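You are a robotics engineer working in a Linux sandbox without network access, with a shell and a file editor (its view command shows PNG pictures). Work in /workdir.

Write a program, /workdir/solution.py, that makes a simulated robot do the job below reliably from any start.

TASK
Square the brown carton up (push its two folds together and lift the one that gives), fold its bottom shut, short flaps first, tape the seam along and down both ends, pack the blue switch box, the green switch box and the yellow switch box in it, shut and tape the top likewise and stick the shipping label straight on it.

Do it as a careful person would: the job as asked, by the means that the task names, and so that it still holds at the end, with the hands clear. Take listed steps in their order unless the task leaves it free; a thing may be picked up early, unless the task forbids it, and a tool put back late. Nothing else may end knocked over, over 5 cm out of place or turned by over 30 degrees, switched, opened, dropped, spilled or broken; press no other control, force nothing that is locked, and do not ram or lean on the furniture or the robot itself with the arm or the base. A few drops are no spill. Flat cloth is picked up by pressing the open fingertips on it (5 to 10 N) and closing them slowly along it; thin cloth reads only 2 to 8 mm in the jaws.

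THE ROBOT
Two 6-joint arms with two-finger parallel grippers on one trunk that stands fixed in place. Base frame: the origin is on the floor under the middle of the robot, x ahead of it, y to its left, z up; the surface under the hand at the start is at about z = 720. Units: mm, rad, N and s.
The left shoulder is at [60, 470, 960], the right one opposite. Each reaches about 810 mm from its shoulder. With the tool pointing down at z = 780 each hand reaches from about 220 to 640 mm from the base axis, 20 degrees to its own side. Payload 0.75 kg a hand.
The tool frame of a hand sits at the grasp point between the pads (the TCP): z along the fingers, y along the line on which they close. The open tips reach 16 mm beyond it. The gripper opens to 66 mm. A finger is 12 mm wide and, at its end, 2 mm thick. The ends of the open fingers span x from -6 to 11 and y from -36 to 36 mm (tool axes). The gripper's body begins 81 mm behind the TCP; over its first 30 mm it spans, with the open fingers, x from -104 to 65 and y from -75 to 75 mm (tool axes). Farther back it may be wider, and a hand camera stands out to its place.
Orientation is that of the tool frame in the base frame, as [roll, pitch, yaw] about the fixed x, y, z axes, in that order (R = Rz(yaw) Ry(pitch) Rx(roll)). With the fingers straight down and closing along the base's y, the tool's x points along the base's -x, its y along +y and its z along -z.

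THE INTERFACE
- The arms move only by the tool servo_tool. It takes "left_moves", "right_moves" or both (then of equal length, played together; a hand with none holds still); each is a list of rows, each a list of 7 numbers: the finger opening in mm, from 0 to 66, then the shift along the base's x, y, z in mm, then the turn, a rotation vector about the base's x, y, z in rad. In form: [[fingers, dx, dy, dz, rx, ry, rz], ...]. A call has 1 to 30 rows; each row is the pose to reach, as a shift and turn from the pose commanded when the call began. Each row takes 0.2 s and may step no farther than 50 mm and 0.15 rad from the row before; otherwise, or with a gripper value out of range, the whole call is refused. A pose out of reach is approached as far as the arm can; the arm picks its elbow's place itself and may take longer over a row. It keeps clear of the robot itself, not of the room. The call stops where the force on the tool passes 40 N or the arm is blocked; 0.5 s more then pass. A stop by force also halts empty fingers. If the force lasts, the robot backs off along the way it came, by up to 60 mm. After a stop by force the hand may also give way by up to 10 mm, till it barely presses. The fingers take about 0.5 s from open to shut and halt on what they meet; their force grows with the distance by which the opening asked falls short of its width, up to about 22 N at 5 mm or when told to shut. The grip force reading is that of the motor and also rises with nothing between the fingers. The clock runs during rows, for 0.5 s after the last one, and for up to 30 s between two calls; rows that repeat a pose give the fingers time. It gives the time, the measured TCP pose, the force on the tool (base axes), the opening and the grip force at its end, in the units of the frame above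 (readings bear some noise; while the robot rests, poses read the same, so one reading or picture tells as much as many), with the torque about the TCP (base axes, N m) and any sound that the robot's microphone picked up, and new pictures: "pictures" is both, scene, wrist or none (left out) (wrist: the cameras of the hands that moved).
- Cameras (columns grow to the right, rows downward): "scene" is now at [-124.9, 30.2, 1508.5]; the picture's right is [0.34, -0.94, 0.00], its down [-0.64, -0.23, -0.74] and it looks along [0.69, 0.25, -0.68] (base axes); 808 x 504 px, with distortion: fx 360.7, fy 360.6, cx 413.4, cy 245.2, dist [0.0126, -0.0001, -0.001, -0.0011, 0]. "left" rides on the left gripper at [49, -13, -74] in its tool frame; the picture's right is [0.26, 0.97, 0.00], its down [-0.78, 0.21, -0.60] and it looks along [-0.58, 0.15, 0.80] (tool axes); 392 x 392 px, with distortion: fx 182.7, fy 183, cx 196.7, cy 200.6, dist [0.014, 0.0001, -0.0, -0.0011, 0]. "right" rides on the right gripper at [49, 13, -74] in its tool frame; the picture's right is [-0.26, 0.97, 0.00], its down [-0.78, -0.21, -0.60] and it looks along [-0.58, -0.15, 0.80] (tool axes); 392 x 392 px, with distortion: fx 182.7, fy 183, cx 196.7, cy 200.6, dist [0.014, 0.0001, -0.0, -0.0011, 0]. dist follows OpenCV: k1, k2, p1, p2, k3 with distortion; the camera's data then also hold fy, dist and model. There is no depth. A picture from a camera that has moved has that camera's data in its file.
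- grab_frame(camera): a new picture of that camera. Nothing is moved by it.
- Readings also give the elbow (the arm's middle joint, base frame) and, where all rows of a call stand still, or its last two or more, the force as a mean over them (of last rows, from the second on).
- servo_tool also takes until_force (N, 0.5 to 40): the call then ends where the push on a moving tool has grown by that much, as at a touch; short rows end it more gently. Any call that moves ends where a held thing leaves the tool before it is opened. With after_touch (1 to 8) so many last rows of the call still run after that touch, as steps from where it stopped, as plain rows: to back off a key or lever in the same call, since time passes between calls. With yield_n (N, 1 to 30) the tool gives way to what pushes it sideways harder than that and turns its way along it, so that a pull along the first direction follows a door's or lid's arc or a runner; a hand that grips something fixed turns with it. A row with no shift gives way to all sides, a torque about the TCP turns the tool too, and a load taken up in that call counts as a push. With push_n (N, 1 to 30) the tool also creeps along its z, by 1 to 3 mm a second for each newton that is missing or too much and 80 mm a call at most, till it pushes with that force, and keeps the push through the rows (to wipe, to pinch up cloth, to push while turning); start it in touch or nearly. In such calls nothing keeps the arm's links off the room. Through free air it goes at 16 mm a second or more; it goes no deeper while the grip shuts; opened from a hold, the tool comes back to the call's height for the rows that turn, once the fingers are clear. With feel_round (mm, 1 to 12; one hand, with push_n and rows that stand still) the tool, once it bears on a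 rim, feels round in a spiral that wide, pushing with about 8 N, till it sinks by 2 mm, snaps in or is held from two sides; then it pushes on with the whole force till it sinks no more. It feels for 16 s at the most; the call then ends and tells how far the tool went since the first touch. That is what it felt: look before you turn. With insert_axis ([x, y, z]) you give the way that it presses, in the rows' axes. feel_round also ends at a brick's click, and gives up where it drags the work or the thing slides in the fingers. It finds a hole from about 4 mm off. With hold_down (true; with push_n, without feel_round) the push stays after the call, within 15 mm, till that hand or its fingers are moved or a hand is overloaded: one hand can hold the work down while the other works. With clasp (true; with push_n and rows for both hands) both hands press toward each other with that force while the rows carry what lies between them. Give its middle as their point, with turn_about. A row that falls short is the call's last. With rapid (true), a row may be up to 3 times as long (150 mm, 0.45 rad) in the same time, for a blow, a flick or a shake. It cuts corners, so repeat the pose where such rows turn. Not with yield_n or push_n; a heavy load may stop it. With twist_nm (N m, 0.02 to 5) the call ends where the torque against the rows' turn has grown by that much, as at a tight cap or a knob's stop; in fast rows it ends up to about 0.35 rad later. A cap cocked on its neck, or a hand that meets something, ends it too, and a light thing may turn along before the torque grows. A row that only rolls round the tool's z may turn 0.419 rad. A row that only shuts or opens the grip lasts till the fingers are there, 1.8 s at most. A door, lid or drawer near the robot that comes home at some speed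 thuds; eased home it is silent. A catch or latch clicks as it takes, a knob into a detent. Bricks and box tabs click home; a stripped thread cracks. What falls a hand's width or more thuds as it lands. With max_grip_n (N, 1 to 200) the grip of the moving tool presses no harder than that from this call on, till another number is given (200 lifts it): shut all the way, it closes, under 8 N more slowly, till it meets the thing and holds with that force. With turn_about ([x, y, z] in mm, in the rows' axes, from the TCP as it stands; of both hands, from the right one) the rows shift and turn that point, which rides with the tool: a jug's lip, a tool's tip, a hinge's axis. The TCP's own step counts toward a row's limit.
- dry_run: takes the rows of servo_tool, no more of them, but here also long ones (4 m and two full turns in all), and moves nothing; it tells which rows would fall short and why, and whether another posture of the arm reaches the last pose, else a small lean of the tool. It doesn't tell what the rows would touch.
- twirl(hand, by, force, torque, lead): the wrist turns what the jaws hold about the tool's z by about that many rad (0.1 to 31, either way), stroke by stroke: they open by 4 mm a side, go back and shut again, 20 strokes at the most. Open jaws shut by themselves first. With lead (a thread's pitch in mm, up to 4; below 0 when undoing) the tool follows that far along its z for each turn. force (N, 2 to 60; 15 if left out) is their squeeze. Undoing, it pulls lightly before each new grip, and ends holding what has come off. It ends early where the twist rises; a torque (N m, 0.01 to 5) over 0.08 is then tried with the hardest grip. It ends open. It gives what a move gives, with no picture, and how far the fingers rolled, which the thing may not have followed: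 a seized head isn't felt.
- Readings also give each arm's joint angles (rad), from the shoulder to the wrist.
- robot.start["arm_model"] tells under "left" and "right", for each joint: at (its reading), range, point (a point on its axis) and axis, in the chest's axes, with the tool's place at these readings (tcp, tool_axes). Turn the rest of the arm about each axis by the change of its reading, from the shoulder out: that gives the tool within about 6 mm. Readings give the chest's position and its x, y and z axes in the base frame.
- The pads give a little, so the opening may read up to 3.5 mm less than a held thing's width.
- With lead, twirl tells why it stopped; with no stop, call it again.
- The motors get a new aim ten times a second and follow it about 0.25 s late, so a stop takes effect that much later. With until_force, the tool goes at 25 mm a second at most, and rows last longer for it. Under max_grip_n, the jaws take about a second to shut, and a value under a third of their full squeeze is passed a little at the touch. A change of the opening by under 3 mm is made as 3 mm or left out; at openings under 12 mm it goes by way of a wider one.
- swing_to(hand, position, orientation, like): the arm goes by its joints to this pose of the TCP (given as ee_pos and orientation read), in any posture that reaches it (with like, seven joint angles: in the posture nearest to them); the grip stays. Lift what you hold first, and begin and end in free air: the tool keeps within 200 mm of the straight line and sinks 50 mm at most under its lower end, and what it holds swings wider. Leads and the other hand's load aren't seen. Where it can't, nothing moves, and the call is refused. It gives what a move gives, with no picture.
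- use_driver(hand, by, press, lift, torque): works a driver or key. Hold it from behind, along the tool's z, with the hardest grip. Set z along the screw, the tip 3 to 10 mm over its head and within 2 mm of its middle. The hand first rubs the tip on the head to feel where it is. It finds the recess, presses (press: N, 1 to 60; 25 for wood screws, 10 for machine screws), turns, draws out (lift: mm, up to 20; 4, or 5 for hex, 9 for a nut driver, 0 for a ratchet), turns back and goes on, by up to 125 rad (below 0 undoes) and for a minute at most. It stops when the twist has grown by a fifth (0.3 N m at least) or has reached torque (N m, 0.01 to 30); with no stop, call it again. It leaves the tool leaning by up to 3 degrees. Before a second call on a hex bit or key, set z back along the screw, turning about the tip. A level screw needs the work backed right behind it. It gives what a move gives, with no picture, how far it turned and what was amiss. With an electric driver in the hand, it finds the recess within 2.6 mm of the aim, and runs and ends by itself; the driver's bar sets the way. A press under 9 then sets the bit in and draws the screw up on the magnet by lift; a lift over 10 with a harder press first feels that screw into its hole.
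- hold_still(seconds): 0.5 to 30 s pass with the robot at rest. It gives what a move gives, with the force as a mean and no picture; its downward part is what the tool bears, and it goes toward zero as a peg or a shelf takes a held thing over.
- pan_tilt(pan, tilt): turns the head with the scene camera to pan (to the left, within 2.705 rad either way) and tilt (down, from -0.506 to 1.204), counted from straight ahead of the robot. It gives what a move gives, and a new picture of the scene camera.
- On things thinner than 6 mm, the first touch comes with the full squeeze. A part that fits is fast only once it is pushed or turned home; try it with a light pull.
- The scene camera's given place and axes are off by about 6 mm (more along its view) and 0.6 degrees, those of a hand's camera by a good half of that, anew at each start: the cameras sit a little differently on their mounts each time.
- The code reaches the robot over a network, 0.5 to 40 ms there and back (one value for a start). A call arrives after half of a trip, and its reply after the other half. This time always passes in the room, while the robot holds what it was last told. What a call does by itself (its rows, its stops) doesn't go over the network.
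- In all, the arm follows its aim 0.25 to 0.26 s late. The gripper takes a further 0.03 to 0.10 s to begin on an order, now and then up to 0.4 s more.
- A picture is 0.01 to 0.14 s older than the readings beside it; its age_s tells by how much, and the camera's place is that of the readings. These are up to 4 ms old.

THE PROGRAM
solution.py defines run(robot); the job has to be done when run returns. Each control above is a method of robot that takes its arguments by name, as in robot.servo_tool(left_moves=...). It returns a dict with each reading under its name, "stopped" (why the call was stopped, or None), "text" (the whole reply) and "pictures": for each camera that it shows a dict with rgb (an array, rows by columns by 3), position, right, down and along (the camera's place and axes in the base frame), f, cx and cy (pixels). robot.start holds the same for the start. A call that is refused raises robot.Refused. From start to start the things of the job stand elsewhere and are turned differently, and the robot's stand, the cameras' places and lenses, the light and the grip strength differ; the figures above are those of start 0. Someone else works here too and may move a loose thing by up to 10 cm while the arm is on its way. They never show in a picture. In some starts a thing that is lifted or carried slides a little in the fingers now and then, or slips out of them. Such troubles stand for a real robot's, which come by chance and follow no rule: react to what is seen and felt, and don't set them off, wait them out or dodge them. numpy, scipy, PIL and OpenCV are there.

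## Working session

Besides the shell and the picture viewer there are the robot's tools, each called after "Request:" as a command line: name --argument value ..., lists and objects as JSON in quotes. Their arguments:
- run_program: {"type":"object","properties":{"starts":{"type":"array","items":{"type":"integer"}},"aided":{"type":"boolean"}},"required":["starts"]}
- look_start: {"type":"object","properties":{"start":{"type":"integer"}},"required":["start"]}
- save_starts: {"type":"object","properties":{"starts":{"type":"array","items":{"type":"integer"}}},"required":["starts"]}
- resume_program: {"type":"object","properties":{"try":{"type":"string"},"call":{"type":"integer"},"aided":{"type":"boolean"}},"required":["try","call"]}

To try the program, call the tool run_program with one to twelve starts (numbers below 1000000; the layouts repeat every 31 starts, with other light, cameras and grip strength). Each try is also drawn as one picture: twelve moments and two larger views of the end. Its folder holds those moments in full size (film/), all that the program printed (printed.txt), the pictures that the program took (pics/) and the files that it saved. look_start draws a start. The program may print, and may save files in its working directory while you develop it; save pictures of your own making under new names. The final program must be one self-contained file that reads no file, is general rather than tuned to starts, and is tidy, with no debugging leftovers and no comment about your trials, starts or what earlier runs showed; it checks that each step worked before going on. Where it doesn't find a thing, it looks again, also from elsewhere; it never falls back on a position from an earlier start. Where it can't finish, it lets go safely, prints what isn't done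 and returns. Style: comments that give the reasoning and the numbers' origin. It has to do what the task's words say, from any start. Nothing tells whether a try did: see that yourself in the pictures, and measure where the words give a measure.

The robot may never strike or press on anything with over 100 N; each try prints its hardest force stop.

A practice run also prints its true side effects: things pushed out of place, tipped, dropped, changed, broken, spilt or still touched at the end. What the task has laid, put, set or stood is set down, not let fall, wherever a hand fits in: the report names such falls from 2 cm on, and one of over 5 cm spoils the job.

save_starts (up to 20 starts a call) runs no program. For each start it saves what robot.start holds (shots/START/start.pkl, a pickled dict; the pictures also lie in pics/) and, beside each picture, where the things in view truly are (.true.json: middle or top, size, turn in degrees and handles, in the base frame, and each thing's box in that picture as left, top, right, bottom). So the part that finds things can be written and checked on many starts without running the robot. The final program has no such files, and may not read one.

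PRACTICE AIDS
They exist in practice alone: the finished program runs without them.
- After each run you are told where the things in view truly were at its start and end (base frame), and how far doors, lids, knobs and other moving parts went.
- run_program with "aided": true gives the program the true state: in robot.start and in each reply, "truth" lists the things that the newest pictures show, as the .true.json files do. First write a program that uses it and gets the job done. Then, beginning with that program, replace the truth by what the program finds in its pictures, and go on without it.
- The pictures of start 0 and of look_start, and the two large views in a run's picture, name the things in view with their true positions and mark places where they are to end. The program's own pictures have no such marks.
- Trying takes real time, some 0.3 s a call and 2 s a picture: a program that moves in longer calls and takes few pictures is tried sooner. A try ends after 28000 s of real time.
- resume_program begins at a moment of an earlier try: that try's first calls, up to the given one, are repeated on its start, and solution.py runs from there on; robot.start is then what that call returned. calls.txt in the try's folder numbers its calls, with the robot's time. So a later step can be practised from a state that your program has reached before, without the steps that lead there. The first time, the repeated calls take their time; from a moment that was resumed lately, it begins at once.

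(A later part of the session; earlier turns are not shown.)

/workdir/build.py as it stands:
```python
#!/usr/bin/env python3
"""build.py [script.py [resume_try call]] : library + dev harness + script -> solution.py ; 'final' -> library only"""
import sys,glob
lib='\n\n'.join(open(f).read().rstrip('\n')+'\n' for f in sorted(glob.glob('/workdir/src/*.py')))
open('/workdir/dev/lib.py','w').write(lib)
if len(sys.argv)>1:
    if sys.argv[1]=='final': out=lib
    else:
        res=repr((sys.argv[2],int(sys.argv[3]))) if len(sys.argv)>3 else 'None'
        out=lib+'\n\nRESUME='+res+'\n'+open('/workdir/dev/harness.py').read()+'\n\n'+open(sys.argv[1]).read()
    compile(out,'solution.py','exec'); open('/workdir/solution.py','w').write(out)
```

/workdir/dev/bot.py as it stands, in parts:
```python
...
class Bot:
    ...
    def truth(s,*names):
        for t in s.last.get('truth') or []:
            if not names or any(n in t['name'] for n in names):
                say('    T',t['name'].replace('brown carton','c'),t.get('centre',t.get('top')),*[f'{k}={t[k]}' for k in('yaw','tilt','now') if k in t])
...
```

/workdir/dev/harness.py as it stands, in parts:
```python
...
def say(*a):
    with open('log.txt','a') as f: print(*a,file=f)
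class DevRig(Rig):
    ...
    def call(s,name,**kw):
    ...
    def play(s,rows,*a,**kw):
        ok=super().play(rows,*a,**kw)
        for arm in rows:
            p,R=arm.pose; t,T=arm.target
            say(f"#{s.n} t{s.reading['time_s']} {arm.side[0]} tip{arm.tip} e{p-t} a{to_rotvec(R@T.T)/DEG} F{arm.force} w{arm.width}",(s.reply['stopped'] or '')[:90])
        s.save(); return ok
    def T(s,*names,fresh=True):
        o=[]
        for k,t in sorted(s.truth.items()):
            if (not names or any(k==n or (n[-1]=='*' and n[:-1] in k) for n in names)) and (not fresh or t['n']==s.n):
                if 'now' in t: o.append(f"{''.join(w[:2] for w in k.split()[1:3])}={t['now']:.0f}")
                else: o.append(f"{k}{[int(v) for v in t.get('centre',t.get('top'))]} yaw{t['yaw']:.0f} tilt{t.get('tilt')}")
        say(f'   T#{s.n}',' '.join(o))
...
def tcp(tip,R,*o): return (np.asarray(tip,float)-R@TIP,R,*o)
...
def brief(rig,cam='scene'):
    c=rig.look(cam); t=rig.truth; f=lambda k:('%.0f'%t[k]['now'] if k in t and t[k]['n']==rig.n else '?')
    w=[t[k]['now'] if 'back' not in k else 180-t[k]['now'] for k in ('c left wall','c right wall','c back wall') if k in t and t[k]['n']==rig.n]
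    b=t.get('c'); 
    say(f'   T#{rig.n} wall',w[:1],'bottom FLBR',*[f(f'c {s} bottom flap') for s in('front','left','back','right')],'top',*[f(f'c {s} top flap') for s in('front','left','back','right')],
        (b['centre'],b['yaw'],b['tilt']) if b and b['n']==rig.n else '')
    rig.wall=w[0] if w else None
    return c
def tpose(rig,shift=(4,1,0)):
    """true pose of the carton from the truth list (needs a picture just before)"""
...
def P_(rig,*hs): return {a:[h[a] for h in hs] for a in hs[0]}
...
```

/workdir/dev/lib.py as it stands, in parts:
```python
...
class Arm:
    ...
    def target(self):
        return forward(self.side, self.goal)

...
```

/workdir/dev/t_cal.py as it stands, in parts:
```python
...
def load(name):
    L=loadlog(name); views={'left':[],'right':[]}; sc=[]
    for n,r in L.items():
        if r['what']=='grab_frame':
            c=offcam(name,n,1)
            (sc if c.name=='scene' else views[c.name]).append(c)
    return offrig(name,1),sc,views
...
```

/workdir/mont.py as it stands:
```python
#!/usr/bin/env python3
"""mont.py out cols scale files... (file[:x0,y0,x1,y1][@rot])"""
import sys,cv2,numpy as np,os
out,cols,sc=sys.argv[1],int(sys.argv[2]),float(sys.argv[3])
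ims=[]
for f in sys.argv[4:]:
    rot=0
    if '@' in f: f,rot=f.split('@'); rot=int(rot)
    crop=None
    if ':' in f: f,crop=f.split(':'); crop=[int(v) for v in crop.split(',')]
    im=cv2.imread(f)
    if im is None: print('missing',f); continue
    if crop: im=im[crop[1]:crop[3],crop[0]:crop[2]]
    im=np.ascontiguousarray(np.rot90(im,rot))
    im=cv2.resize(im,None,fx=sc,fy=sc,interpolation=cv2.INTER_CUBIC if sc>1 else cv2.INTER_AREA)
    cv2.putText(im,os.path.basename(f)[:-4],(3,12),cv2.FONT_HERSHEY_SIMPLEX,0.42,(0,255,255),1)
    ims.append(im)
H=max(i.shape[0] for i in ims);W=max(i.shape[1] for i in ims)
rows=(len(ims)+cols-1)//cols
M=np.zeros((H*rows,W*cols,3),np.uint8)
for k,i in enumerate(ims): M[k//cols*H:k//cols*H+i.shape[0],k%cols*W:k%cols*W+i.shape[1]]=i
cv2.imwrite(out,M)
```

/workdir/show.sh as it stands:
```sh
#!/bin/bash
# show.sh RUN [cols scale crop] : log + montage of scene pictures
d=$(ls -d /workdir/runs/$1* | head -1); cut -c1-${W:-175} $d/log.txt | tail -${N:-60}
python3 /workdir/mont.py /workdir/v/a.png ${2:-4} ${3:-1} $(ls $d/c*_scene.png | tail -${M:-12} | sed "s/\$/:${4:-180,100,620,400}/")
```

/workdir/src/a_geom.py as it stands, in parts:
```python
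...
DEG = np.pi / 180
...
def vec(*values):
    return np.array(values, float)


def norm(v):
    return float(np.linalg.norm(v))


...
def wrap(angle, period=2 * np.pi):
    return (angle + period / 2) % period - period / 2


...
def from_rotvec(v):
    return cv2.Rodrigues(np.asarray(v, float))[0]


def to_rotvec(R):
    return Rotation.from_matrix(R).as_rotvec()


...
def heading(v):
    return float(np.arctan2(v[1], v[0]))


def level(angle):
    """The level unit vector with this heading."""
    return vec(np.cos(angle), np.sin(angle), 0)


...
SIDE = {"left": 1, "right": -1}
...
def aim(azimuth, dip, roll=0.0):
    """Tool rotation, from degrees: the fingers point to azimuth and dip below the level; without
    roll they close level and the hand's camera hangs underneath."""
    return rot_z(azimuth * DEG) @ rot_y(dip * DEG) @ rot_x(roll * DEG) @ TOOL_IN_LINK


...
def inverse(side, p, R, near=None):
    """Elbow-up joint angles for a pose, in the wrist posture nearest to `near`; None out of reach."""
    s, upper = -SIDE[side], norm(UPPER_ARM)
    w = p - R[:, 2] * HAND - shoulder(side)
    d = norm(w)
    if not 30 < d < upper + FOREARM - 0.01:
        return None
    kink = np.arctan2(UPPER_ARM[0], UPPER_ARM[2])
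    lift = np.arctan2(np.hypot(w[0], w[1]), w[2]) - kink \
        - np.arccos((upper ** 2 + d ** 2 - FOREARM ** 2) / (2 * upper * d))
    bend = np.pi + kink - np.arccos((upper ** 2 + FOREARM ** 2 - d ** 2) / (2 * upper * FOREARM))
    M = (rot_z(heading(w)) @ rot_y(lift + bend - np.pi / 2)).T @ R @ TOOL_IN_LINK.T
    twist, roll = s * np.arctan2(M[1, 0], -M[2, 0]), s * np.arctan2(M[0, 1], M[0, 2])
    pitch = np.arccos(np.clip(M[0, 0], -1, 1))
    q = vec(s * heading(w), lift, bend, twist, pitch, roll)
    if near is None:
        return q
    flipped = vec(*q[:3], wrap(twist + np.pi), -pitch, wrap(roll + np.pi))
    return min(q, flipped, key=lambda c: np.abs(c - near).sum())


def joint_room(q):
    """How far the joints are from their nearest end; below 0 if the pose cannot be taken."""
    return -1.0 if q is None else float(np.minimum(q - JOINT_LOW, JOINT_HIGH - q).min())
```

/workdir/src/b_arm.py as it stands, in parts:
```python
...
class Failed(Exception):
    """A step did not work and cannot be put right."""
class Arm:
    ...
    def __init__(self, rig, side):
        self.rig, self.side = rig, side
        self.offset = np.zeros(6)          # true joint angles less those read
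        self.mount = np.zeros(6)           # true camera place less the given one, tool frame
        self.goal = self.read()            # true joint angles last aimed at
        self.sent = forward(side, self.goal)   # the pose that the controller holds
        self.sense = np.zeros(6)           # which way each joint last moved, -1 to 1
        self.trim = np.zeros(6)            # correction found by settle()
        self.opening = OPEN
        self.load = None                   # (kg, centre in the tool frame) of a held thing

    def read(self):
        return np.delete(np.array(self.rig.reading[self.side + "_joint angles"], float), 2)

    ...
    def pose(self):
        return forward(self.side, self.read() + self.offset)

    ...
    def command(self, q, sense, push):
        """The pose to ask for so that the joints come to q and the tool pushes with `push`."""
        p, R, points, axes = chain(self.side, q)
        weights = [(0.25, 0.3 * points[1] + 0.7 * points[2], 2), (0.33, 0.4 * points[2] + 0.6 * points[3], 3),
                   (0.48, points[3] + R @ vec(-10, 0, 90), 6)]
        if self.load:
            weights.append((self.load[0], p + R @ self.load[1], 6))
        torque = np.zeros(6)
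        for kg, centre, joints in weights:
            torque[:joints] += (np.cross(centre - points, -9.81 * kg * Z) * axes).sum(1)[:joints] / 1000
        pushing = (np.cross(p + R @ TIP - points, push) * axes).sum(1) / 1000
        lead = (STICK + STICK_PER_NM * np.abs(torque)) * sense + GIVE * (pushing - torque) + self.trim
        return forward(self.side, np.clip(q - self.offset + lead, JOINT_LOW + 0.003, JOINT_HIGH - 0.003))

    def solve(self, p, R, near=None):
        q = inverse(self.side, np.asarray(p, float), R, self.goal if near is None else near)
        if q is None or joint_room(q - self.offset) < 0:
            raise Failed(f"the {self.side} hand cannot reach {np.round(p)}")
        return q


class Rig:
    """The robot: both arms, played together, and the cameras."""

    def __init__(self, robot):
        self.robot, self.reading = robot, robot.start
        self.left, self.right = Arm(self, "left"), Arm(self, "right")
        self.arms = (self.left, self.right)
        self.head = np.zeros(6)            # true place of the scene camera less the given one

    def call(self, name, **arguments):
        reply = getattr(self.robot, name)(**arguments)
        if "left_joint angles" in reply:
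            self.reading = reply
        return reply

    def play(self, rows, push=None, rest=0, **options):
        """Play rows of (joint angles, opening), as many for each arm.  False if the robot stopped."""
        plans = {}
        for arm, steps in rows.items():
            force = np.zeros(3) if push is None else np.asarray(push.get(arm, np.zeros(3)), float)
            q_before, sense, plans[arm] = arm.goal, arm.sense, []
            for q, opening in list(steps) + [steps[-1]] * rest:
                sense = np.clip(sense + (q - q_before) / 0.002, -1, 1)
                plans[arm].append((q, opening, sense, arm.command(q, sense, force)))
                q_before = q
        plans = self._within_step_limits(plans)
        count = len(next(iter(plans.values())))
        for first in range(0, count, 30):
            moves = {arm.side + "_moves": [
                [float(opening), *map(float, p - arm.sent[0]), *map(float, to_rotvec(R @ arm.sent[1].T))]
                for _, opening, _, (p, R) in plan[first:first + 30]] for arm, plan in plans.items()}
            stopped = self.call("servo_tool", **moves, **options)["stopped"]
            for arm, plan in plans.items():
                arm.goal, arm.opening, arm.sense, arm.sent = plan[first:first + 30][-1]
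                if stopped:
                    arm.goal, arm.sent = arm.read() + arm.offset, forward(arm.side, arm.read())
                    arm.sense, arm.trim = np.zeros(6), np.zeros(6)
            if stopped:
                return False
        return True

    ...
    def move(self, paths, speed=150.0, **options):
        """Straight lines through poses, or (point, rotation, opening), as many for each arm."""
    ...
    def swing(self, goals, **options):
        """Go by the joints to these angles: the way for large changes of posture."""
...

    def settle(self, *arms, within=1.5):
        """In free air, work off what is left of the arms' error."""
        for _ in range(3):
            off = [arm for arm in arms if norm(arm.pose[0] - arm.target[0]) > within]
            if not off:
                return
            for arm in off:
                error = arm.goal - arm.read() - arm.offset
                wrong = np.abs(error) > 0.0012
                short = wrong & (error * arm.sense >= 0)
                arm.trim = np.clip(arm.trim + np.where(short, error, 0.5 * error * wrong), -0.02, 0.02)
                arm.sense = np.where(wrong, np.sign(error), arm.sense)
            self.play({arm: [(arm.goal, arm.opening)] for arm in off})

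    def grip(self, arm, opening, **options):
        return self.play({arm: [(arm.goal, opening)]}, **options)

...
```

View /workdir/v/a.png

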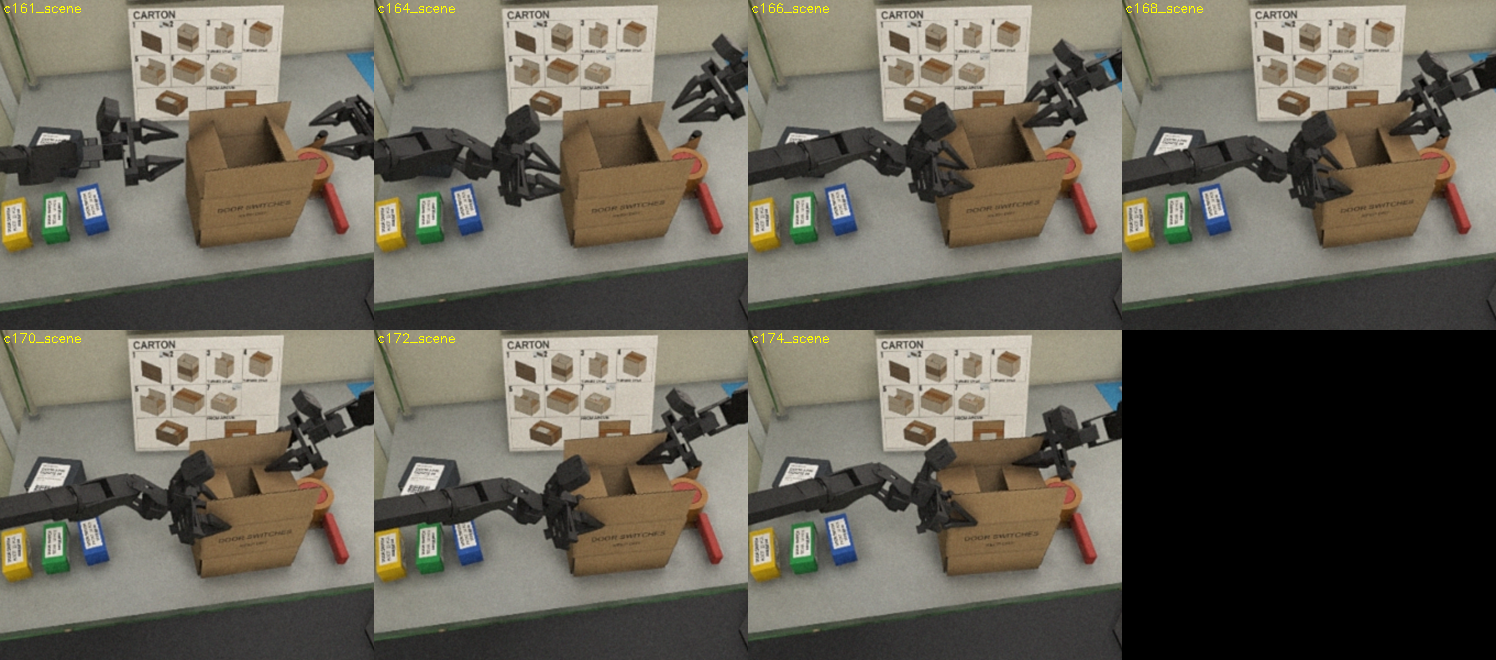

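```bash
cd /workdir; python3 - <<'E'
import re
s=open('src/b_arm.py').read()
a=s.index('    def settle(self'); b=s.index('    def grip(self')
s=s[:a]+s[b:]
s=s.replace('''        self.trim = np.zeros(6)            # correction found by settle()
''','').replace(' + self.trim','').replace('''                    arm.sense, arm.trim = np.zeros(6), np.zeros(6)''','''                    arm.sense = np.zeros(6)''').replace('''            arm.trim = np.zeros(6)
''','')
s=s.replace('''        return q


class Rig''','''        return q

    def plan(self, poses):
        """Joint angles for the first pose, in the wrist posture from which all of them can be
        followed with the most room to spare, and that room."""
        first = inverse(self.side, *poses[0][:2])
        if first is None:
            return None, -1.0
        options = []
        for start in (first, flipped(first)):
            q, room = start, joint_room(start - self.offset)
            for (p, R, *_), (p2, R2, *_) in zip(poses, poses[1:]):
                turn = to_rotvec(R2 @ R.T)
                count = 1 + int(max(norm(p2 - p) / 15, norm(turn) / 0.06))
                for k in np.arange(1, count + 1) / count:
                    q, before = inverse(self.side, p + (p2 - p) * k, from_rotvec(turn * k) @ R, q), q
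                    if q is None:
                        return None, -1.0
                    room = min(room, joint_room(q - self.offset), 0.9 - np.abs(q - before).max())
            options.append((min(room, 0.25) - 0.002 * np.abs(start - self.goal).sum(), start, room))
        return max(options, key=lambda option: option[0])[1:]


class Rig''')
open('src/b_arm.py','w').write(s)
s=open('src/a_geom.py').read()
s=s.replace('''    if near is None:
        return q
    flipped = vec(*q[:3], wrap(twist + np.pi), -pitch, wrap(roll + np.pi))
    return min(q, flipped, key=lambda c: np.abs(c - near).sum())
''','''    return q if near is None else min(q, flipped(q), key=lambda c: np.abs(c - near).sum())


def flipped(q):
    """The other wrist posture for the same pose."""
    return vec(*q[:3], wrap(q[3] + np.pi), -q[4], wrap(q[5] + np.pi))
''')
open('src/a_geom.py','w').write(s)
s=open('dev/harness.py').read()
s+='''
def begin(rig,paths):
    """swing to the first pose of each path, in a posture that suits the whole path"""
    g={}
    for a,p in paths.items():
        q,room=a.plan(p); say('   plan',a.side,None if q is None else np.round(q,2).tolist(),round(room,2))
        if room<0: raise Failed('no posture')
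        g[a]=q
    if any(np.abs(q-a.goal)[3:].max()>2 for a,q in g.items()):
        away={a:(a.goal*vec(0,0,0,1,1,1)+vec(0.0,-0.4,1.5,0,0,0)) for a,q in g.items() if np.abs(q-a.goal)[3:].max()>2}
        rig.swing(away); rig.swing({a:np.r_[v[:3],g[a][3:]] for a,v in away.items()})
    rig.swing(g)
'''
s=s.replace('''            say(f"#{s.n} t{s.reading['time_s']} {arm.side[0]} tip{arm.tip} e{p-t} a{to_rotvec(R@T.T)/DEG} F{arm.force} w{arm.width}",(s.reply['stopped'] or '')[:90])''','''            f=lambda v:' '.join('%.0f'%x for x in v)
            line+=f"{arm.side[0].upper()} {f(arm.tip)} e {f(p-t)} a {f(to_rotvec(R@T.T)/DEG)} F {f(arm.force)} w{arm.width:.0f} | "
        say(line,(s.reply['stopped'] or '')[:90])''').replace('''        for arm in rows:
            p,R=arm.pose''','''        line=f"#{s.n} "
        for arm in sorted(rows,key=lambda a:a.side):
            p,R=arm.pose''')
open('dev/harness.py','w').write(s)
E
cat > dev/s11.py <<'E'
def main(rig):
    L,A=rig.arms
    brief(rig); (p0,Rc),w,fl=tpose(rig); az=heading(Rc[:,0]); mid=p0+Rc[:,2]*81; mid[2]=902; t=level(az); n=level(az+np.pi/2); say(mid,az/DEG)
    def hand(arm,b,inn,up,op,off=0,dip=30):
        s=-SIDE[arm.side]; T=from_rotvec(np.cross(Z,-s*n)*b*DEG)
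        return tcp(mid+s*n*81.5+s*t*(111.5-inn)+T@(Z*up-s*n*off),T@aim(az/DEG+(0 if s<0 else 180),dip),op)
    both=lambda *a,**k:{x:hand(x,*a,**k) for x in rig.arms}
    seq=[(0,-40,70,40,8),(0,-20,50,40,8),(0,45,45,40,8),(0,55,20,40,8),(0,55,-4,40,8),(0,55,-4,0),(20,55,-2,0),(40,55,3,0),(55,52,10,0),(55,52,10,6),(70,35,35,6),(80,20,55,6),(88,15,62,6)]
    begin(rig,P_(rig,*[both(*a) for a in seq]))
    for k,a in enumerate(seq):
        rig.move(P_(rig,both(*a)),60)
        if k>3:
            say(a); brief(rig)
            if rig.wall<75 or rig.wall>105: return
    rig.call('hold_still',seconds=15)
    rig.move(P_(rig,both(70,15,62,14),both(50,15,62,14),both(50,-30,70,14)),60); brief(rig)
E
python3 build.py dev/s11.py 031_start1 160
```

```text
(no output)
```

Request:
resume_program --try "031_start1" --call 160 --aided true

```text
start 1: the program ran to its end; ended at 173 s after 1 calls; force stops 0; side effects: none; picture: runs/035_start1/film.png
truly, at the start (base frame, mm): blue switch box middle [446.0, 123.0, 743.0], turned 10.0 degrees; brown carton inside top [331.0, -77.0, 803.0], turned -87.0 degrees; green switch box middle [434.0, 207.0, 743.0], turned 2.0 degrees; yellow switch box middle [428.0, 296.0, 743.0], turned 9.0 degrees; shipping label middle [609.0, 221.0, 795.0], turned -105.0 degrees; brown carton left wall middle [373.0, -44.0, 728.0], turned to 2.0 degrees (shut 90.0, open 0.0); brown carton left bottom flap middle [286.0, -49.0, 728.0], turned to 0.0 degrees (shut 90.0, open 0.0); brown carton front bottom flap middle [284.0, -80.0, 722.0], turned to 0.0 degrees (shut 90.0, open 0.0); brown carton left top flap middle [461.0, -39.0, 728.0], turned to 0.0 degrees (shut 90.0, open 0.0); brown carton front top flap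 middle [466.0, -69.0, 722.0], turned to 0.0 degrees (shut 90.0, open 0.0); brown carton back wall middle [385.0, -234.0, 731.0], turned to 178.0 degrees (shut 90.0, open 0.0); brown carton back bottom flap middle [293.0, -239.0, 731.0], turned to 0.0 degrees (shut 90.0, open 0.0); brown carton back top flap middle [476.0, -229.0, 731.0], turned to 0.0 degrees (shut 90.0, open 0.0); label feeder middle [634.0, 214.0, 757.0], turned -105.0 degrees
truly, at the end (base frame, mm): brown carton middle [316.0, -222.0, 851.0], turned -90.0 degrees; blue switch box middle [446.0, 123.0, 743.0], turned 10.0 degrees; brown carton inside top [397.0, -222.0, 896.0], turned -90.0 degrees; green switch box middle [434.0, 207.0, 743.0], turned 2.0 degrees; yellow switch box middle [428.0, 296.0, 743.0], turned 9.0 degrees; shipping label middle [609.0, 221.0, 795.0], turned -105.0 degrees; brown carton right bottom flap middle [397.0, -304.0, 927.0], turned to 45.0 degrees (shut 90.0, open 0.0); brown carton left bottom flap middle [398.0, -136.0, 928.0], turned to 42.4 degrees (shut 90.0, open 0.0); brown carton right wall middle [398.0, -332.0, 851.0], turned to 90.8 degrees (shut 90.0, open 0.0); brown carton left wall middle [397.0, -109.0, 851.0], turned to 90.8 degrees (shut 90.0, open 0.0); brown carton back bottom flap middle [479.0, -219.0, 943.0], turned to 0.0 degrees (shut 90.0, open 0.0); brown carton front bottom flap middle [316.0, -222.0, 943.0], turned to 0.6 degrees (shut 90.0, open 0.0); brown carton back wall middle [479.0, -219.0, 851.0], turned to 89.2 degrees (shut 90.0, open 0.0); brown carton left top flap middle [397.0, -109.0, 764.0], turned to -0.0 degrees (shut 90.0, open 0.0); red tape gun middle [449.0, -437.0, 749.0], turned -5.0 degrees; brown carton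 front top flap middle [316.0, -222.0, 760.0], turned to 0.5 degrees (shut 90.0, open 0.0)
truly, parts that move: brown carton left wall turns from 90 (shut) to 0 (open) degrees: 2 at the start, 2 to 90.8 on the way, 90.8 at the end; brown carton left bottom flap turns from 90 (shut) to 0 (open) degrees: 0 at the start, 0 to 42.4 on the way, 42.4 at the end; brown carton front bottom flap turns from 90 (shut) to 0 (open) degrees: 0 at the start, 0 to 0.6 on the way, 0.6 at the end; brown carton left top flap turns from 90 (shut) to 0 (open) degrees: 0 at the start, 0 to 0 on the way, -0 at the end; brown carton front top flap turns from 90 (shut) to 0 (open) degrees: 0 at the start, 0 to 0.5 on the way, 0.5 at the end; brown carton back wall turns from 90 (shut) to 0 (open) degrees: 178 at the start, 89.2 to 178 on the way, 89.2 at the end; brown carton back bottom flap turns from 90 (shut) to 0 (open) degrees: 0 at the start, 0 to 0 on the way, 0 at the end; brown carton back top flap turns from 90 (shut) to 0 (open) degrees: 0 at the start, 0 to 0 on the way, 0 at the end
```

```bash
cd /workdir; W=130 ./show.sh 035 5 0.9 250,70,590,370
```

```text
   T#161 wall [90.8] bottom FLBR 1 42 0 45 top 0 -0 ? ? ([316.0, -222.0, 851.0], -90.0, 90)
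[ 402.2 -220.5  902. ] -89.82276487216959
   plan left [0.92, 0.41, 1.61, -1.85, -0.57, 1.54] -0.06
  File "solution.py", line 856, in main
  File "solution.py", line 840, in begin
<run_path>.Failed: no posture

real time 1 cpu 1
```

View /workdir/v/a.png

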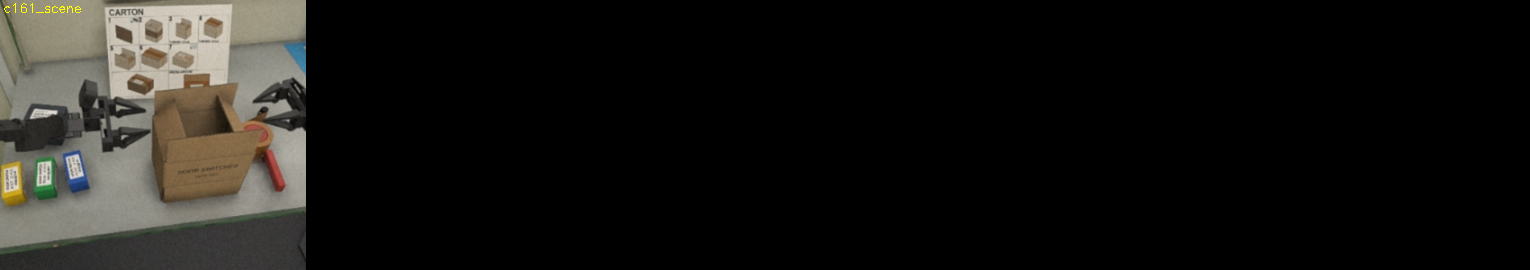

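```bash
cd /workdir; cat > dev/dry.py <<'E'
"""runs solution.py against a stand-in robot that just follows; catches planning errors"""
import sys,os,pickle,glob,shutil,numpy as np,cv2
os.makedirs('/tmp/dry',exist_ok=True); os.chdir('/tmp/dry'); [os.remove(f) for f in glob.glob('*')]
G={'__name__':'sol'}; exec(compile(open('/workdir/solution.py').read(),'solution.py','exec'),G)
def recs(run):
    o=[]
    with open(f'/workdir/runs/{run}/log.pkl','rb') as f:
        while True:
            try: o.append(pickle.load(f))
            except EOFError: return o
run,call=G['RESUME']; rs=[r for r in recs(run) if r['n']<=call]
pics={}; truth=[]
for r in rs:
    for c,p in r['cams'].items(): pics[c]=dict(p,rgb=cv2.imread(f"/workdir/runs/{run}/c{r['n']:03d}_{c}.png")[:,:,::-1])
    if r.get('truth'): truth=r['truth']
class Bot:
    start=dict(rs[-1]['reading'],text='',truth=truth)
    def __getattr__(s,name):
        def f(**k):
            r=dict(s.start,stopped=None,text='',truth=truth,pictures={})
            if name=='grab_frame': r['pictures']={k['camera']:pics.get(k['camera'],pics.get('scene'))}
            return r
        return f
D=G['DevRig']; old=G['Rig'].play
def play(s,rows,*a,**k):
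    ok=old(s,rows,*a,**k); s.reading=dict(s.reading)
    for arm in s.arms: s.reading[arm.side+'_joint angles']=np.insert(arm.goal-arm.offset,2,0).tolist(); s.reading[arm.side+'_grip_width']=arm.opening
    Bot.start=s.reading; return ok
G['Rig'].play=play
G['run'](Bot())
for l in open('log.txt'):
    if l[0]!='#' and 'T#' not in l and l[0]!='(' and l.strip() and 'real time' not in l: print(l.rstrip()[:200])
E
sed -i 's/(55,52,10,6),(70,35,35,6),(80,20,55,6),(88,15,62,6)\]/(55,52,10,6),(70,35,35,6,0,20),(80,20,55,6,0,10),(88,15,62,6,0,5)]/; s/both(70,15,62,14),both(50,15,62,14),both(50,-30,70,14)/both(70,15,62,14,0,5),both(50,15,62,14,0,5),both(50,-30,62,14,0,5)/' dev/s11.py
cat > go.sh <<'E'
#!/bin/bash
cd /workdir; python3 build.py "$@" && python3 dev/dry.py
E
chmod +x go.sh; ./go.sh dev/s11.py 031_start1 160
```

```text
[ 402.5 -220.6  902. ] -89.79771531885389
   plan left [0.92, 0.41, 1.61, -1.85, -0.57, 1.54] 0.2
   plan right [-0.21, 0.36, 1.7, -2.13, -1.5, 1.05] 0.24
```

Request:
resume_program --try "031_start1" --call 160 --aided true

```text
start 1: the program ran to its end; ended at 231 s after 30 calls; force stops 0; side effects: ship carton back bottom is still touched; picture: runs/036_start1/film.png
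truly, at the start (base frame, mm): blue switch box middle [446.0, 123.0, 743.0], turned 10.0 degrees; brown carton inside top [331.0, -77.0, 803.0], turned -87.0 degrees; green switch box middle [434.0, 207.0, 743.0], turned 2.0 degrees; yellow switch box middle [428.0, 296.0, 743.0], turned 9.0 degrees; shipping label middle [609.0, 221.0, 795.0], turned -105.0 degrees; brown carton left wall middle [373.0, -44.0, 728.0], turned to 2.0 degrees (shut 90.0, open 0.0); brown carton left bottom flap middle [286.0, -49.0, 728.0], turned to 0.0 degrees (shut 90.0, open 0.0); brown carton front bottom flap middle [284.0, -80.0, 722.0], turned to 0.0 degrees (shut 90.0, open 0.0); brown carton left top flap middle [461.0, -39.0, 728.0], turned to 0.0 degrees (shut 90.0, open 0.0); brown carton front top flap middle [466.0, -69.0, 722.0], turned to 0.0 degrees (shut 90.0, open 0.0); brown carton back wall middle [385.0, -234.0, 731.0], turned to 178.0 degrees (shut 90.0, open 0.0); brown carton back bottom flap middle [293.0, -239.0, 731.0], turned to 0.0 degrees (shut 90.0, open 0.0); brown carton back top flap middle [476.0, -229.0, 731.0], turned to 0.0 degrees (shut 90.0, open 0.0); label feeder middle [634.0, 214.0, 757.0], turned -105.0 degrees
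truly, at the end (base frame, mm): brown carton middle [317.0, -232.0, 851.0], turned -105.0 degrees; blue switch box middle [446.0, 123.0, 743.0], turned 10.0 degrees; green switch box middle [434.0, 207.0, 743.0], turned 2.0 degrees; yellow switch box middle [428.0, 296.0, 743.0], turned 9.0 degrees; shipping label middle [609.0, 221.0, 795.0], turned -105.0 degrees; brown carton right bottom flap middle [378.0, -322.0, 904.0], turned to 82.9 degrees (shut 90.0, open 0.0); brown carton back bottom flap middle [461.0, -270.0, 941.0], turned to 19.6 degrees (shut 90.0, open 0.0); brown carton right wall middle [368.0, -361.0, 852.0], turned to 89.7 degrees (shut 90.0, open 0.0); brown carton left bottom flap middle [414.0, -183.0, 905.0], turned to 81.5 degrees (shut 90.0, open 0.0); brown carton left wall middle [424.0, -144.0, 852.0], turned to 89.7 degrees (shut 90.0, open 0.0); brown carton back wall middle [475.0, -274.0, 852.0], turned to 90.3 degrees (shut 90.0, open 0.0); brown carton front bottom flap middle [327.0, -234.0, 941.0], turned to 16.2 degrees (shut 90.0, open 0.0); brown carton right top flap middle [368.0, -361.0, 764.0], turned to 0.0 degrees (shut 90.0, open 0.0); red tape gun middle [449.0, -437.0, 749.0], turned -5.0 degrees; brown carton left top flap middle [424.0, -144.0, 764.0], turned to -0.0 degrees (shut 90.0, open 0.0); brown carton front top flap middle [317.0, -232.0, 760.0], turned to -0.4 degrees (shut 90.0, open 0.0)
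truly, parts that move: brown carton left wall turns from 90 (shut) to 0 (open) degrees: 2 at the start, 2 to 92.2 on the way, 89.7 at the end; brown carton left bottom flap turns from 90 (shut) to 0 (open) degrees: 0 at the start, 0 to 89.8 on the way, 81.5 at the end; brown carton front bottom flap turns from 90 (shut) to 0 (open) degrees: 0 at the start, -0.4 to 43.4 on the way, 16.2 at the end; brown carton left top flap turns from 90 (shut) to 0 (open) degrees: 0 at the start, 0 to 0 on the way, -0 at the end; brown carton front top flap turns from 90 (shut) to 0 (open) degrees: 0 at the start, -0.4 to 4.7 on the way, -0.4 at the end; brown carton back wall turns from 90 (shut) to 0 (open) degrees: 178 at the start, 87.8 to 178 on the way, 90.3 at the end; brown carton back bottom flap turns from 90 (shut) to 0 (open) degrees: 0 at the start, 0 to 45.6 on the way, 19.6 at the end; brown carton back top flap turns from 90 (shut) to 0 (open) degrees: 0 at the start, 0 to 0 on the way, 0 at the end
```

```bash
cd /workdir; W=130 M=10 ./show.sh 036 5 0.9 250,70,590,370
```

```text
   T#161 wall [90.8] bottom FLBR 1 42 0 45 top 0 -0 ? ? ([316.0, -222.0, 851.0], -90.0, 90)
[ 402.2 -220.5  902. ] -89.82276487216959
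   plan left [0.92, 0.41, 1.61, -1.85, -0.57, 1.54] 0.21
   plan right [-0.21, 0.35, 1.7, -2.13, -1.5, 1.05] 0.24
#162 R 265 -262 1333 e -2 2 -0 a -0 -0 0 F 0 0 -2 w66 |  
#164 R 329 -287 1308 e -3 1 7 a 0 -1 0 F -0 0 -0 w66 |  
#165 L 328 -71 973 e -0 -2 1 a -0 0 -0 F 3 -4 -1 w66 | R 473 -373 973 e -3 -1 1 a -0 0 0 F 1 -0 1 w66 |  
#166 L 329 -70 972 e 0 -1 0 a 0 -0 0 F 4 -4 -1 w40 | R 474 -373 970 e -3 -1 -2 a -0 1 0 F -2 0 1 w40 |  
#167 L 329 -88 952 e 0 1 0 a 0 0 -0 F -2 3 2 w40 | R 477 -354 951 e 1 -3 -1 a -0 -0 -0 F 1 -0 2 w40 |  
#168 L 329 -153 947 e 0 1 1 a 0 0 -0 F -3 5 0 w40 | R 477 -288 949 e 1 -1 2 a -0 -0 0 F 2 -1 -1 w40 |  
#169 L 330 -164 927 e 1 1 5 a -0 -0 -0 F -2 4 4 w40 | R 477 -277 924 e 1 -1 2 a 0 -0 -0 F 1 0 4 w40 |  
#170 L 330 -164 907 e 1 0 8 a -1 -1 0 F 0 -0 5 w40 | R 477 -275 901 e 1 1 3 a 0 -0 -0 F 0 -0 5 w40 |  
(0, 55, -4, 40, 8)
   T#171 wall [90.3] bottom FLBR 1 88 0 94 top 0 -0 ? ? ([316.0, -224.0, 851.0], -89.0, 90)
#172 L 319 -166 905 e -2 -1 7 a -1 -0 -0 F 3 -8 0 w3 | R 483 -275 899 e -0 2 1 a 0 0 -0 F -3 0 3 w3 |  
(0, 55, -4, 0)
   T#173 wall [92.1] bottom FLBR -0 85 -0 91 top 1 -0 ? ? ([315.0, -223.0, 852.0], -92.0, 90)
#174 L 321 -166 906 e 1 -2 6 a -1 -3 -1 F -4 4 5 w3 | R 484 -277 900 e -0 -0 0 a 0 3 -1 F 4 0 0 w5 |  
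(20, 55, -2, 0)
   T#175 wall [92.0] bottom FLBR 14 87 12 94 top 0 -0 ? ? ([316.0, -223.0, 851.0], -92.0, 90)
#176 L 327 -162 906 e 4 2 2 a -1 -5 -1 F -4 6 6 w3 | R 482 -278 905 e -0 -1 1 a 1 4 -2 F 2 1 5 w3 |  
(40, 55, 3, 0)
   T#177 wall [92.2] bottom FLBR 33 90 35 89 top 0 -0 ? ? ([318.0, -219.0, 852.0], -94.0, 90)
#178 L 328 -162 908 e 0 0 0 a 0 0 0 F 3 -2 4 w3 | R 477 -285 907 e 0 0 0 a 0 0 0 F -1 -2 4 w3 |  stopped in row 5 (right hand): th
(55, 52, 10, 0)
   T#179 wall [92.0] bottom FLBR 33 88 32 88 top 5 -0 ? -0 ([317.0, -218.0, 852.0], -96.0, 90)
#180 L 343 -157 918 e 14 4 10 a -1 -4 1 F 1 2 -1 w6 | R 477 -279 915 e 1 0 7 a 1 2 -1 F -3 -4 18 w7 |  
(55, 52, 10, 6)
   T#181 wall [90.9] bottom FLBR 38 87 40 87 top 1 -0 ? ? ([325.0, -210.0, 853.0], -97.0, 90)
   ! stopped in row 1 (right hand): the held thing left the tool; the commanded pose is now the measured one
#182 L 345 -156 917 e 0 0 0 a 0 0 0 F 0 1 1 w6 | R 475 -279 916 e 0 0 0 a 0 0 0 F 2 -1 13 w6 |  stopped in row 1 (right hand): the
(70, 35, 35, 6, 0, 20)
   T#183 wall [91.1] bottom FLBR 38 88 41 87 top 2 -0 ? -0 ([325.0, -209.0, 853.0], -98.0, 90)
#184 L 349 -147 929 e 0 0 0 a 0 0 0 F -2 2 -0 w6 | R 447 -284 926 e 0 0 0 a 0 0 0 F 0 -1 4 w6 |  stopped in row 11 (right hand): t
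(80, 20, 55, 6, 0, 10)
   T#185 wall [87.6] bottom FLBR 42 89 46 93 top 1 -0 ? -0 ([316.0, -197.0, 854.0], -100.0, 90)
#186 L 341 -148 925 e 0 0 0 a 0 0 0 F 0 -1 4 w6 | R 438 -284 929 e 0 0 0 a 0 0 0 F 0 0 3 w6 |  stopped in row 7 (right hand): the 
(88, 15, 62, 6, 0, 5)
   T#187 wall [87.6] bottom FLBR 42 89 44 89 top 2 -0 ? -0 ([309.0, -201.0, 851.0], -99.0, 90)
#189 L 367 -81 958 e -0 -2 15 a -1 0 -0 F 3 -3 -3 w15 | R 439 -365 945 e 2 -3 3 a -1 -1 -1 F -2 -0 2 w14 |  
   T#190 wall [89.7] bottom FLBR 16 82 20 83 top -0 -0 ? 0 ([317.0, -232.0, 851.0], -105.0, 90)
real time 97 cpu 1
```

View /workdir/v/a.png

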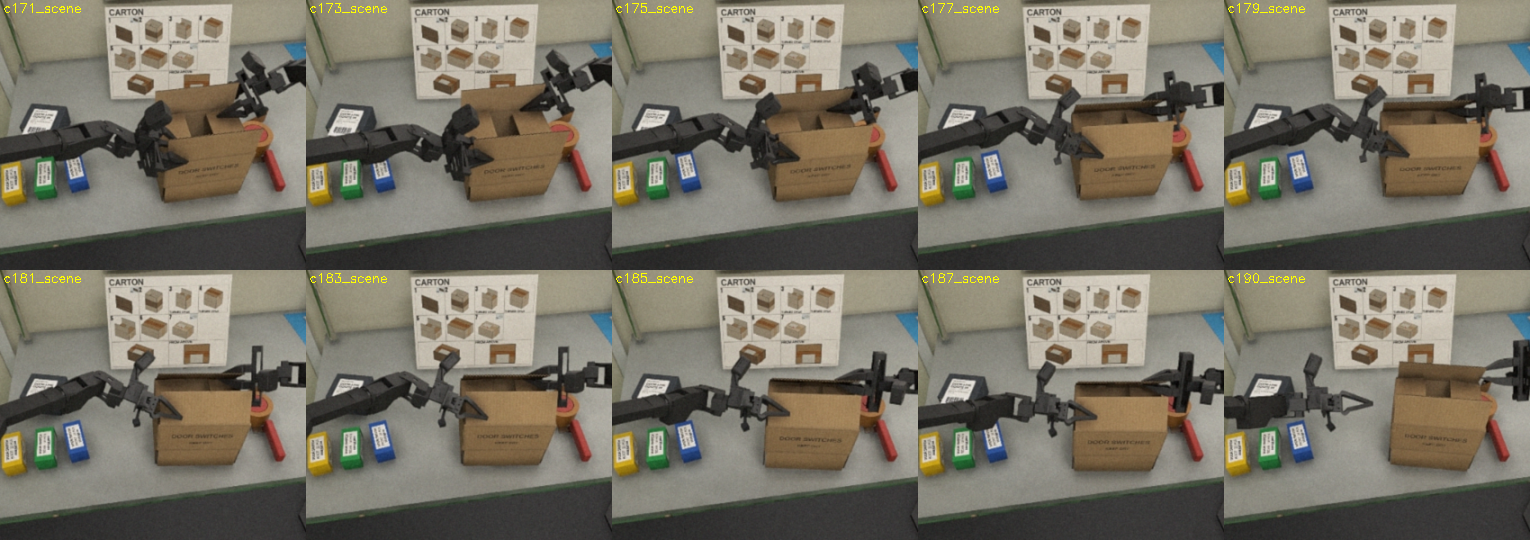

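```bash
cd /workdir; cat > dev/s12.py <<'E'
def main(rig):
    L,A=rig.arms
    mid=vec(402.2,-220.5,902); az=-89.82*DEG; t=level(az); n=level(az+np.pi/2)
    def hand(arm,b,inn,up,op,off=0,dip=30):
        s=-SIDE[arm.side]; T=from_rotvec(np.cross(Z,-s*n)*b*DEG)
        return tcp(mid+s*n*81.5+s*t*(111.5-inn)+T@(Z*up-s*n*off),T@aim(az/DEG+(0 if s<0 else 180),dip),op)
    both=lambda *a,**k:{x:hand(x,*a,**k) for x in rig.arms}
    rig.call('hold_still',seconds=10)
    rig.move(P_(rig,both(30,55,3,16),both(25,45,20,24),both(20,-35,65,24)),60); brief(rig)
    (p0,Rc),w,fl=tpose(rig); az=heading(Rc[:,0]); mid=p0+Rc[:,2]*81; mid[2]=902; t=level(az); n=level(az+np.pi/2); say(mid,az/DEG)
    def hand(arm,a,r=66,out=0,dip=None):
        s=-SIDE[arm.side]; dip=dip or (30+a*0.08 if s<0 else 35+a*0.2); along=s*40*max(0,a-45)/45; a=a*DEG
        tip=mid+along*t+s*n*(81.5-r*np.sin(a)+(5+out)*np.cos(a))+Z*(r*np.cos(a)+(5+out)*np.sin(a))
        return tcp(tip,aim(az/DEG+(25 if s<0 else 205),dip),0)
    push=lambda a,f:{x:(SIDE[x.side]*n*np.cos(a*DEG)-Z*np.sin(a*DEG))*f for x in rig.arms}
    h=both(10,out=20); L.opening=A.opening=0
    rig.move({x:[(x.target[0]+Z*70,x.target[1])] for x in rig.arms})
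    begin(rig,P_(rig,{x:(v[0]+Z*70,v[1]) for x,v in h.items()},h,both(45),both(90))); rig.move(P_(rig,h))
    for aa,f in (((15,),0),((22,),2),((30,),4),((45,),5),((60,75),6),((90,),7)):
        rig.move(P_(rig,*[both(a) for a in aa]),40,push=push(aa[-1],f)); say(aa); brief(rig)
        if rig.truth['c front bottom flap']['now']<aa[-1]-30: return
    rig.call('hold_still',seconds=15)
    rig.move(P_(rig,*[both(a) for a in (75,60,45,30)]),60); brief(rig)
E
./go.sh dev/s12.py 036_start1 177
```

```text
[ 404.8 -222.9  902. ] -93.5670739902813
   plan left [1.23, 0.75, 0.78, -0.05, 0.59, 0.06] 0.28
   plan right [0.16, 0.55, 1.05, 0.91, 1.72, -1.73] 0.46
```

Request:
resume_program --try "036_start1" --call 177 --aided true

```text
start 1: the program ran to its end; ended at 239 s after 17 calls; force stops 0; side effects: ship carton back bottom is still touched; ship carton front bottom is still touched; picture: runs/037_start1/film.png
truly, at the start (base frame, mm): blue switch box middle [446.0, 123.0, 743.0], turned 10.0 degrees; brown carton inside top [331.0, -77.0, 803.0], turned -87.0 degrees; green switch box middle [434.0, 207.0, 743.0], turned 2.0 degrees; yellow switch box middle [428.0, 296.0, 743.0], turned 9.0 degrees; shipping label middle [609.0, 221.0, 795.0], turned -105.0 degrees; brown carton left wall middle [373.0, -44.0, 728.0], turned to 2.0 degrees (shut 90.0, open 0.0); brown carton left bottom flap middle [286.0, -49.0, 728.0], turned to 0.0 degrees (shut 90.0, open 0.0); brown carton front bottom flap middle [284.0, -80.0, 722.0], turned to 0.0 degrees (shut 90.0, open 0.0); brown carton left top flap middle [461.0, -39.0, 728.0], turned to 0.0 degrees (shut 90.0, open 0.0); brown carton front top flap middle [466.0, -69.0, 722.0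], turned to 0.0 degrees (shut 90.0, open 0.0); brown carton back wall middle [385.0, -234.0, 731.0], turned to 178.0 degrees (shut 90.0, open 0.0); brown carton back bottom flap middle [293.0, -239.0, 731.0], turned to 0.0 degrees (shut 90.0, open 0.0); brown carton back top flap middle [476.0, -229.0, 731.0], turned to 0.0 degrees (shut 90.0, open 0.0); label feeder middle [634.0, 214.0, 757.0], turned -105.0 degrees
truly, at the end (base frame, mm): brown carton middle [300.0, -236.0, 851.0], turned -97.0 degrees; blue switch box middle [446.0, 123.0, 743.0], turned 10.0 degrees; green switch box middle [434.0, 207.0, 743.0], turned 2.0 degrees; yellow switch box middle [428.0, 296.0, 743.0], turned 9.0 degrees; shipping label middle [609.0, 221.0, 795.0], turned -105.0 degrees; brown carton front bottom flap middle [308.0, -237.0, 942.0], turned to 12.4 degrees (shut 90.0, open 0.0); brown carton back bottom flap middle [454.0, -254.0, 942.0], turned to 12.4 degrees (shut 90.0, open 0.0); brown carton left bottom flap middle [390.0, -174.0, 907.0], turned to 77.3 degrees (shut 90.0, open 0.0); brown carton right bottom flap middle [373.0, -317.0, 907.0], turned to 77.4 degrees (shut 90.0, open 0.0); brown carton back wall middle [462.0, -255.0, 851.0], turned to 90.1 degrees (shut 90.0, open 0.0); brown carton left wall middle [394.0, -135.0, 851.0], turned to 89.9 degrees (shut 90.0, open 0.0); brown carton front top flap middle [303.0, -236.0, 760.0], turned to 4.4 degrees (shut 90.0, open 0.0); brown carton back top flap middle [464.0, -255.0, 760.0], turned to -2.0 degrees (shut 90.0, open 0.0); brown carton left top flap middle [395.0, -135.0, 764.0], turned to 0.0 degrees (shut 90.0, open 0.0); brown carton right top flap middle [368.0, -357.0, 764.0], turned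 to -0.0 degrees (shut 90.0, open 0.0); red tape gun middle [449.0, -437.0, 749.0], turned -5.0 degrees
truly, parts that move: brown carton left wall turns from 90 (shut) to 0 (open) degrees: 2 at the start, 2 to 92.2 on the way, 89.9 at the end; brown carton left bottom flap turns from 90 (shut) to 0 (open) degrees: 0 at the start, 0 to 89.8 on the way, 77.3 at the end; brown carton front bottom flap turns from 90 (shut) to 0 (open) degrees: 0 at the start, -0.4 to 35.1 on the way, 12.4 at the end; brown carton left top flap turns from 90 (shut) to 0 (open) degrees: 0 at the start, 0 to 0 on the way, 0 at the end; brown carton front top flap turns from 90 (shut) to 0 (open) degrees: 0 at the start, 0 to 4.4 on the way, 4.4 at the end; brown carton back wall turns from 90 (shut) to 0 (open) degrees: 178 at the start, 87.8 to 178 on the way, 90.1 at the end; brown carton back bottom flap turns from 90 (shut) to 0 (open) degrees: 0 at the start, 0 to 35.3 on the way, 12.4 at the end; brown carton back top flap turns from 90 (shut) to 0 (open) degrees: 0 at the start, -2 to 0 on the way, -2 at the end
```

```bash
cd /workdir; W=130 M=10 ./show.sh 037 4 0.9 250,70,590,370
```

```text
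#179 L 344 -73 963 e 1 1 -0 a -0 -0 -0 F 3 -5 -1 w24 | R 462 -366 964 e 0 1 1 a -0 -0 -0 F 0 0 -3 w24 |  
   T#180 wall [90.0] bottom FLBR 12 77 11 78 top 1 0 ? ? ([312.0, -224.0, 851.0], -98.0, 90)
[ 398.  -234.4  902. ] -98.21387184835638
#181 L 344 -72 1033 e 1 2 -0 a 0 -0 -0 F 0 -1 -2 w0 | R 459 -369 1033 e -3 -2 0 a -0 -0 0 F 0 -0 -2 w0 |  
   plan left [1.22, 0.76, 0.75, 0.1, 0.6, -0.11] 0.23
   plan right [0.12, 0.46, 1.21, 0.91, 1.65, -1.75] 0.53
#182 L 419 320 1388 e -0 2 -1 a 0 0 0 F 2 0 2 w0 | R 340 -283 1324 e -0 -2 -0 a -0 -0 -0 F 0 1 -2 w0 |  
#184 L 476 460 1367 e -3 1 0 a 0 -0 0 F 0 -0 -1 w0 | R 309 -302 1273 e -3 -1 4 a -0 -1 -0 F -1 1 0 w0 |  
#185 L 300 -221 1039 e -4 0 -2 a 0 0 -0 F -3 8 -2 w0 | R 491 -248 1040 e -1 0 -1 a 0 0 0 F -5 -1 -0 w0 |  
#186 L 302 -223 972 e -2 -2 0 a 0 -0 -0 F 0 -1 2 w0 | R 494 -247 971 e 2 1 0 a -0 -0 -0 F 1 -1 1 w0 |  
#187 L 323 -227 967 e -6 -2 0 a 0 0 -1 F -5 7 -1 w0 | R 469 -246 968 e 2 -1 0 a 0 -1 -0 F 6 1 1 w0 |  
(15,)
   T#188 wall [89.9] bottom FLBR 11 77 11 77 top 1 0 ? ? ([311.0, -225.0, 851.0], -98.0, 90)
#189 L 321 -232 967 e -16 -6 2 a -0 0 -1 F -9 9 2 w0 | R 465 -248 967 e 5 -5 2 a 0 -1 -1 F 11 1 2 w0 |  
(22,)
   T#190 wall [89.9] bottom FLBR 12 77 12 77 top 1 0 ? ? ([308.0, -230.0, 851.0], -97.0, 90)
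#191 L 316 -237 966 e -29 -10 5 a -1 1 -2 F -12 11 5 w0 | R 460 -251 967 e 9 -10 5 a 0 -1 -2 F 15 0 4 w0 |  
(30,)
   T#192 wall [89.9] bottom FLBR 12 77 12 77 top 2 0 ? ? ([304.0, -234.0, 851.0], -97.0, 90)
#193 L 309 -248 957 e -50 -19 5 a -1 1 -4 F -16 16 10 w0 | R 457 -255 967 e 20 -15 15 a 1 -2 -4 F 20 -2 11 w0 |  
(45,)
   T#194 wall [89.9] bottom FLBR 12 77 12 77 top 4 0 ? -0 ([300.0, -236.0, 851.0], -97.0, 90)
real time 59 cpu 1
```

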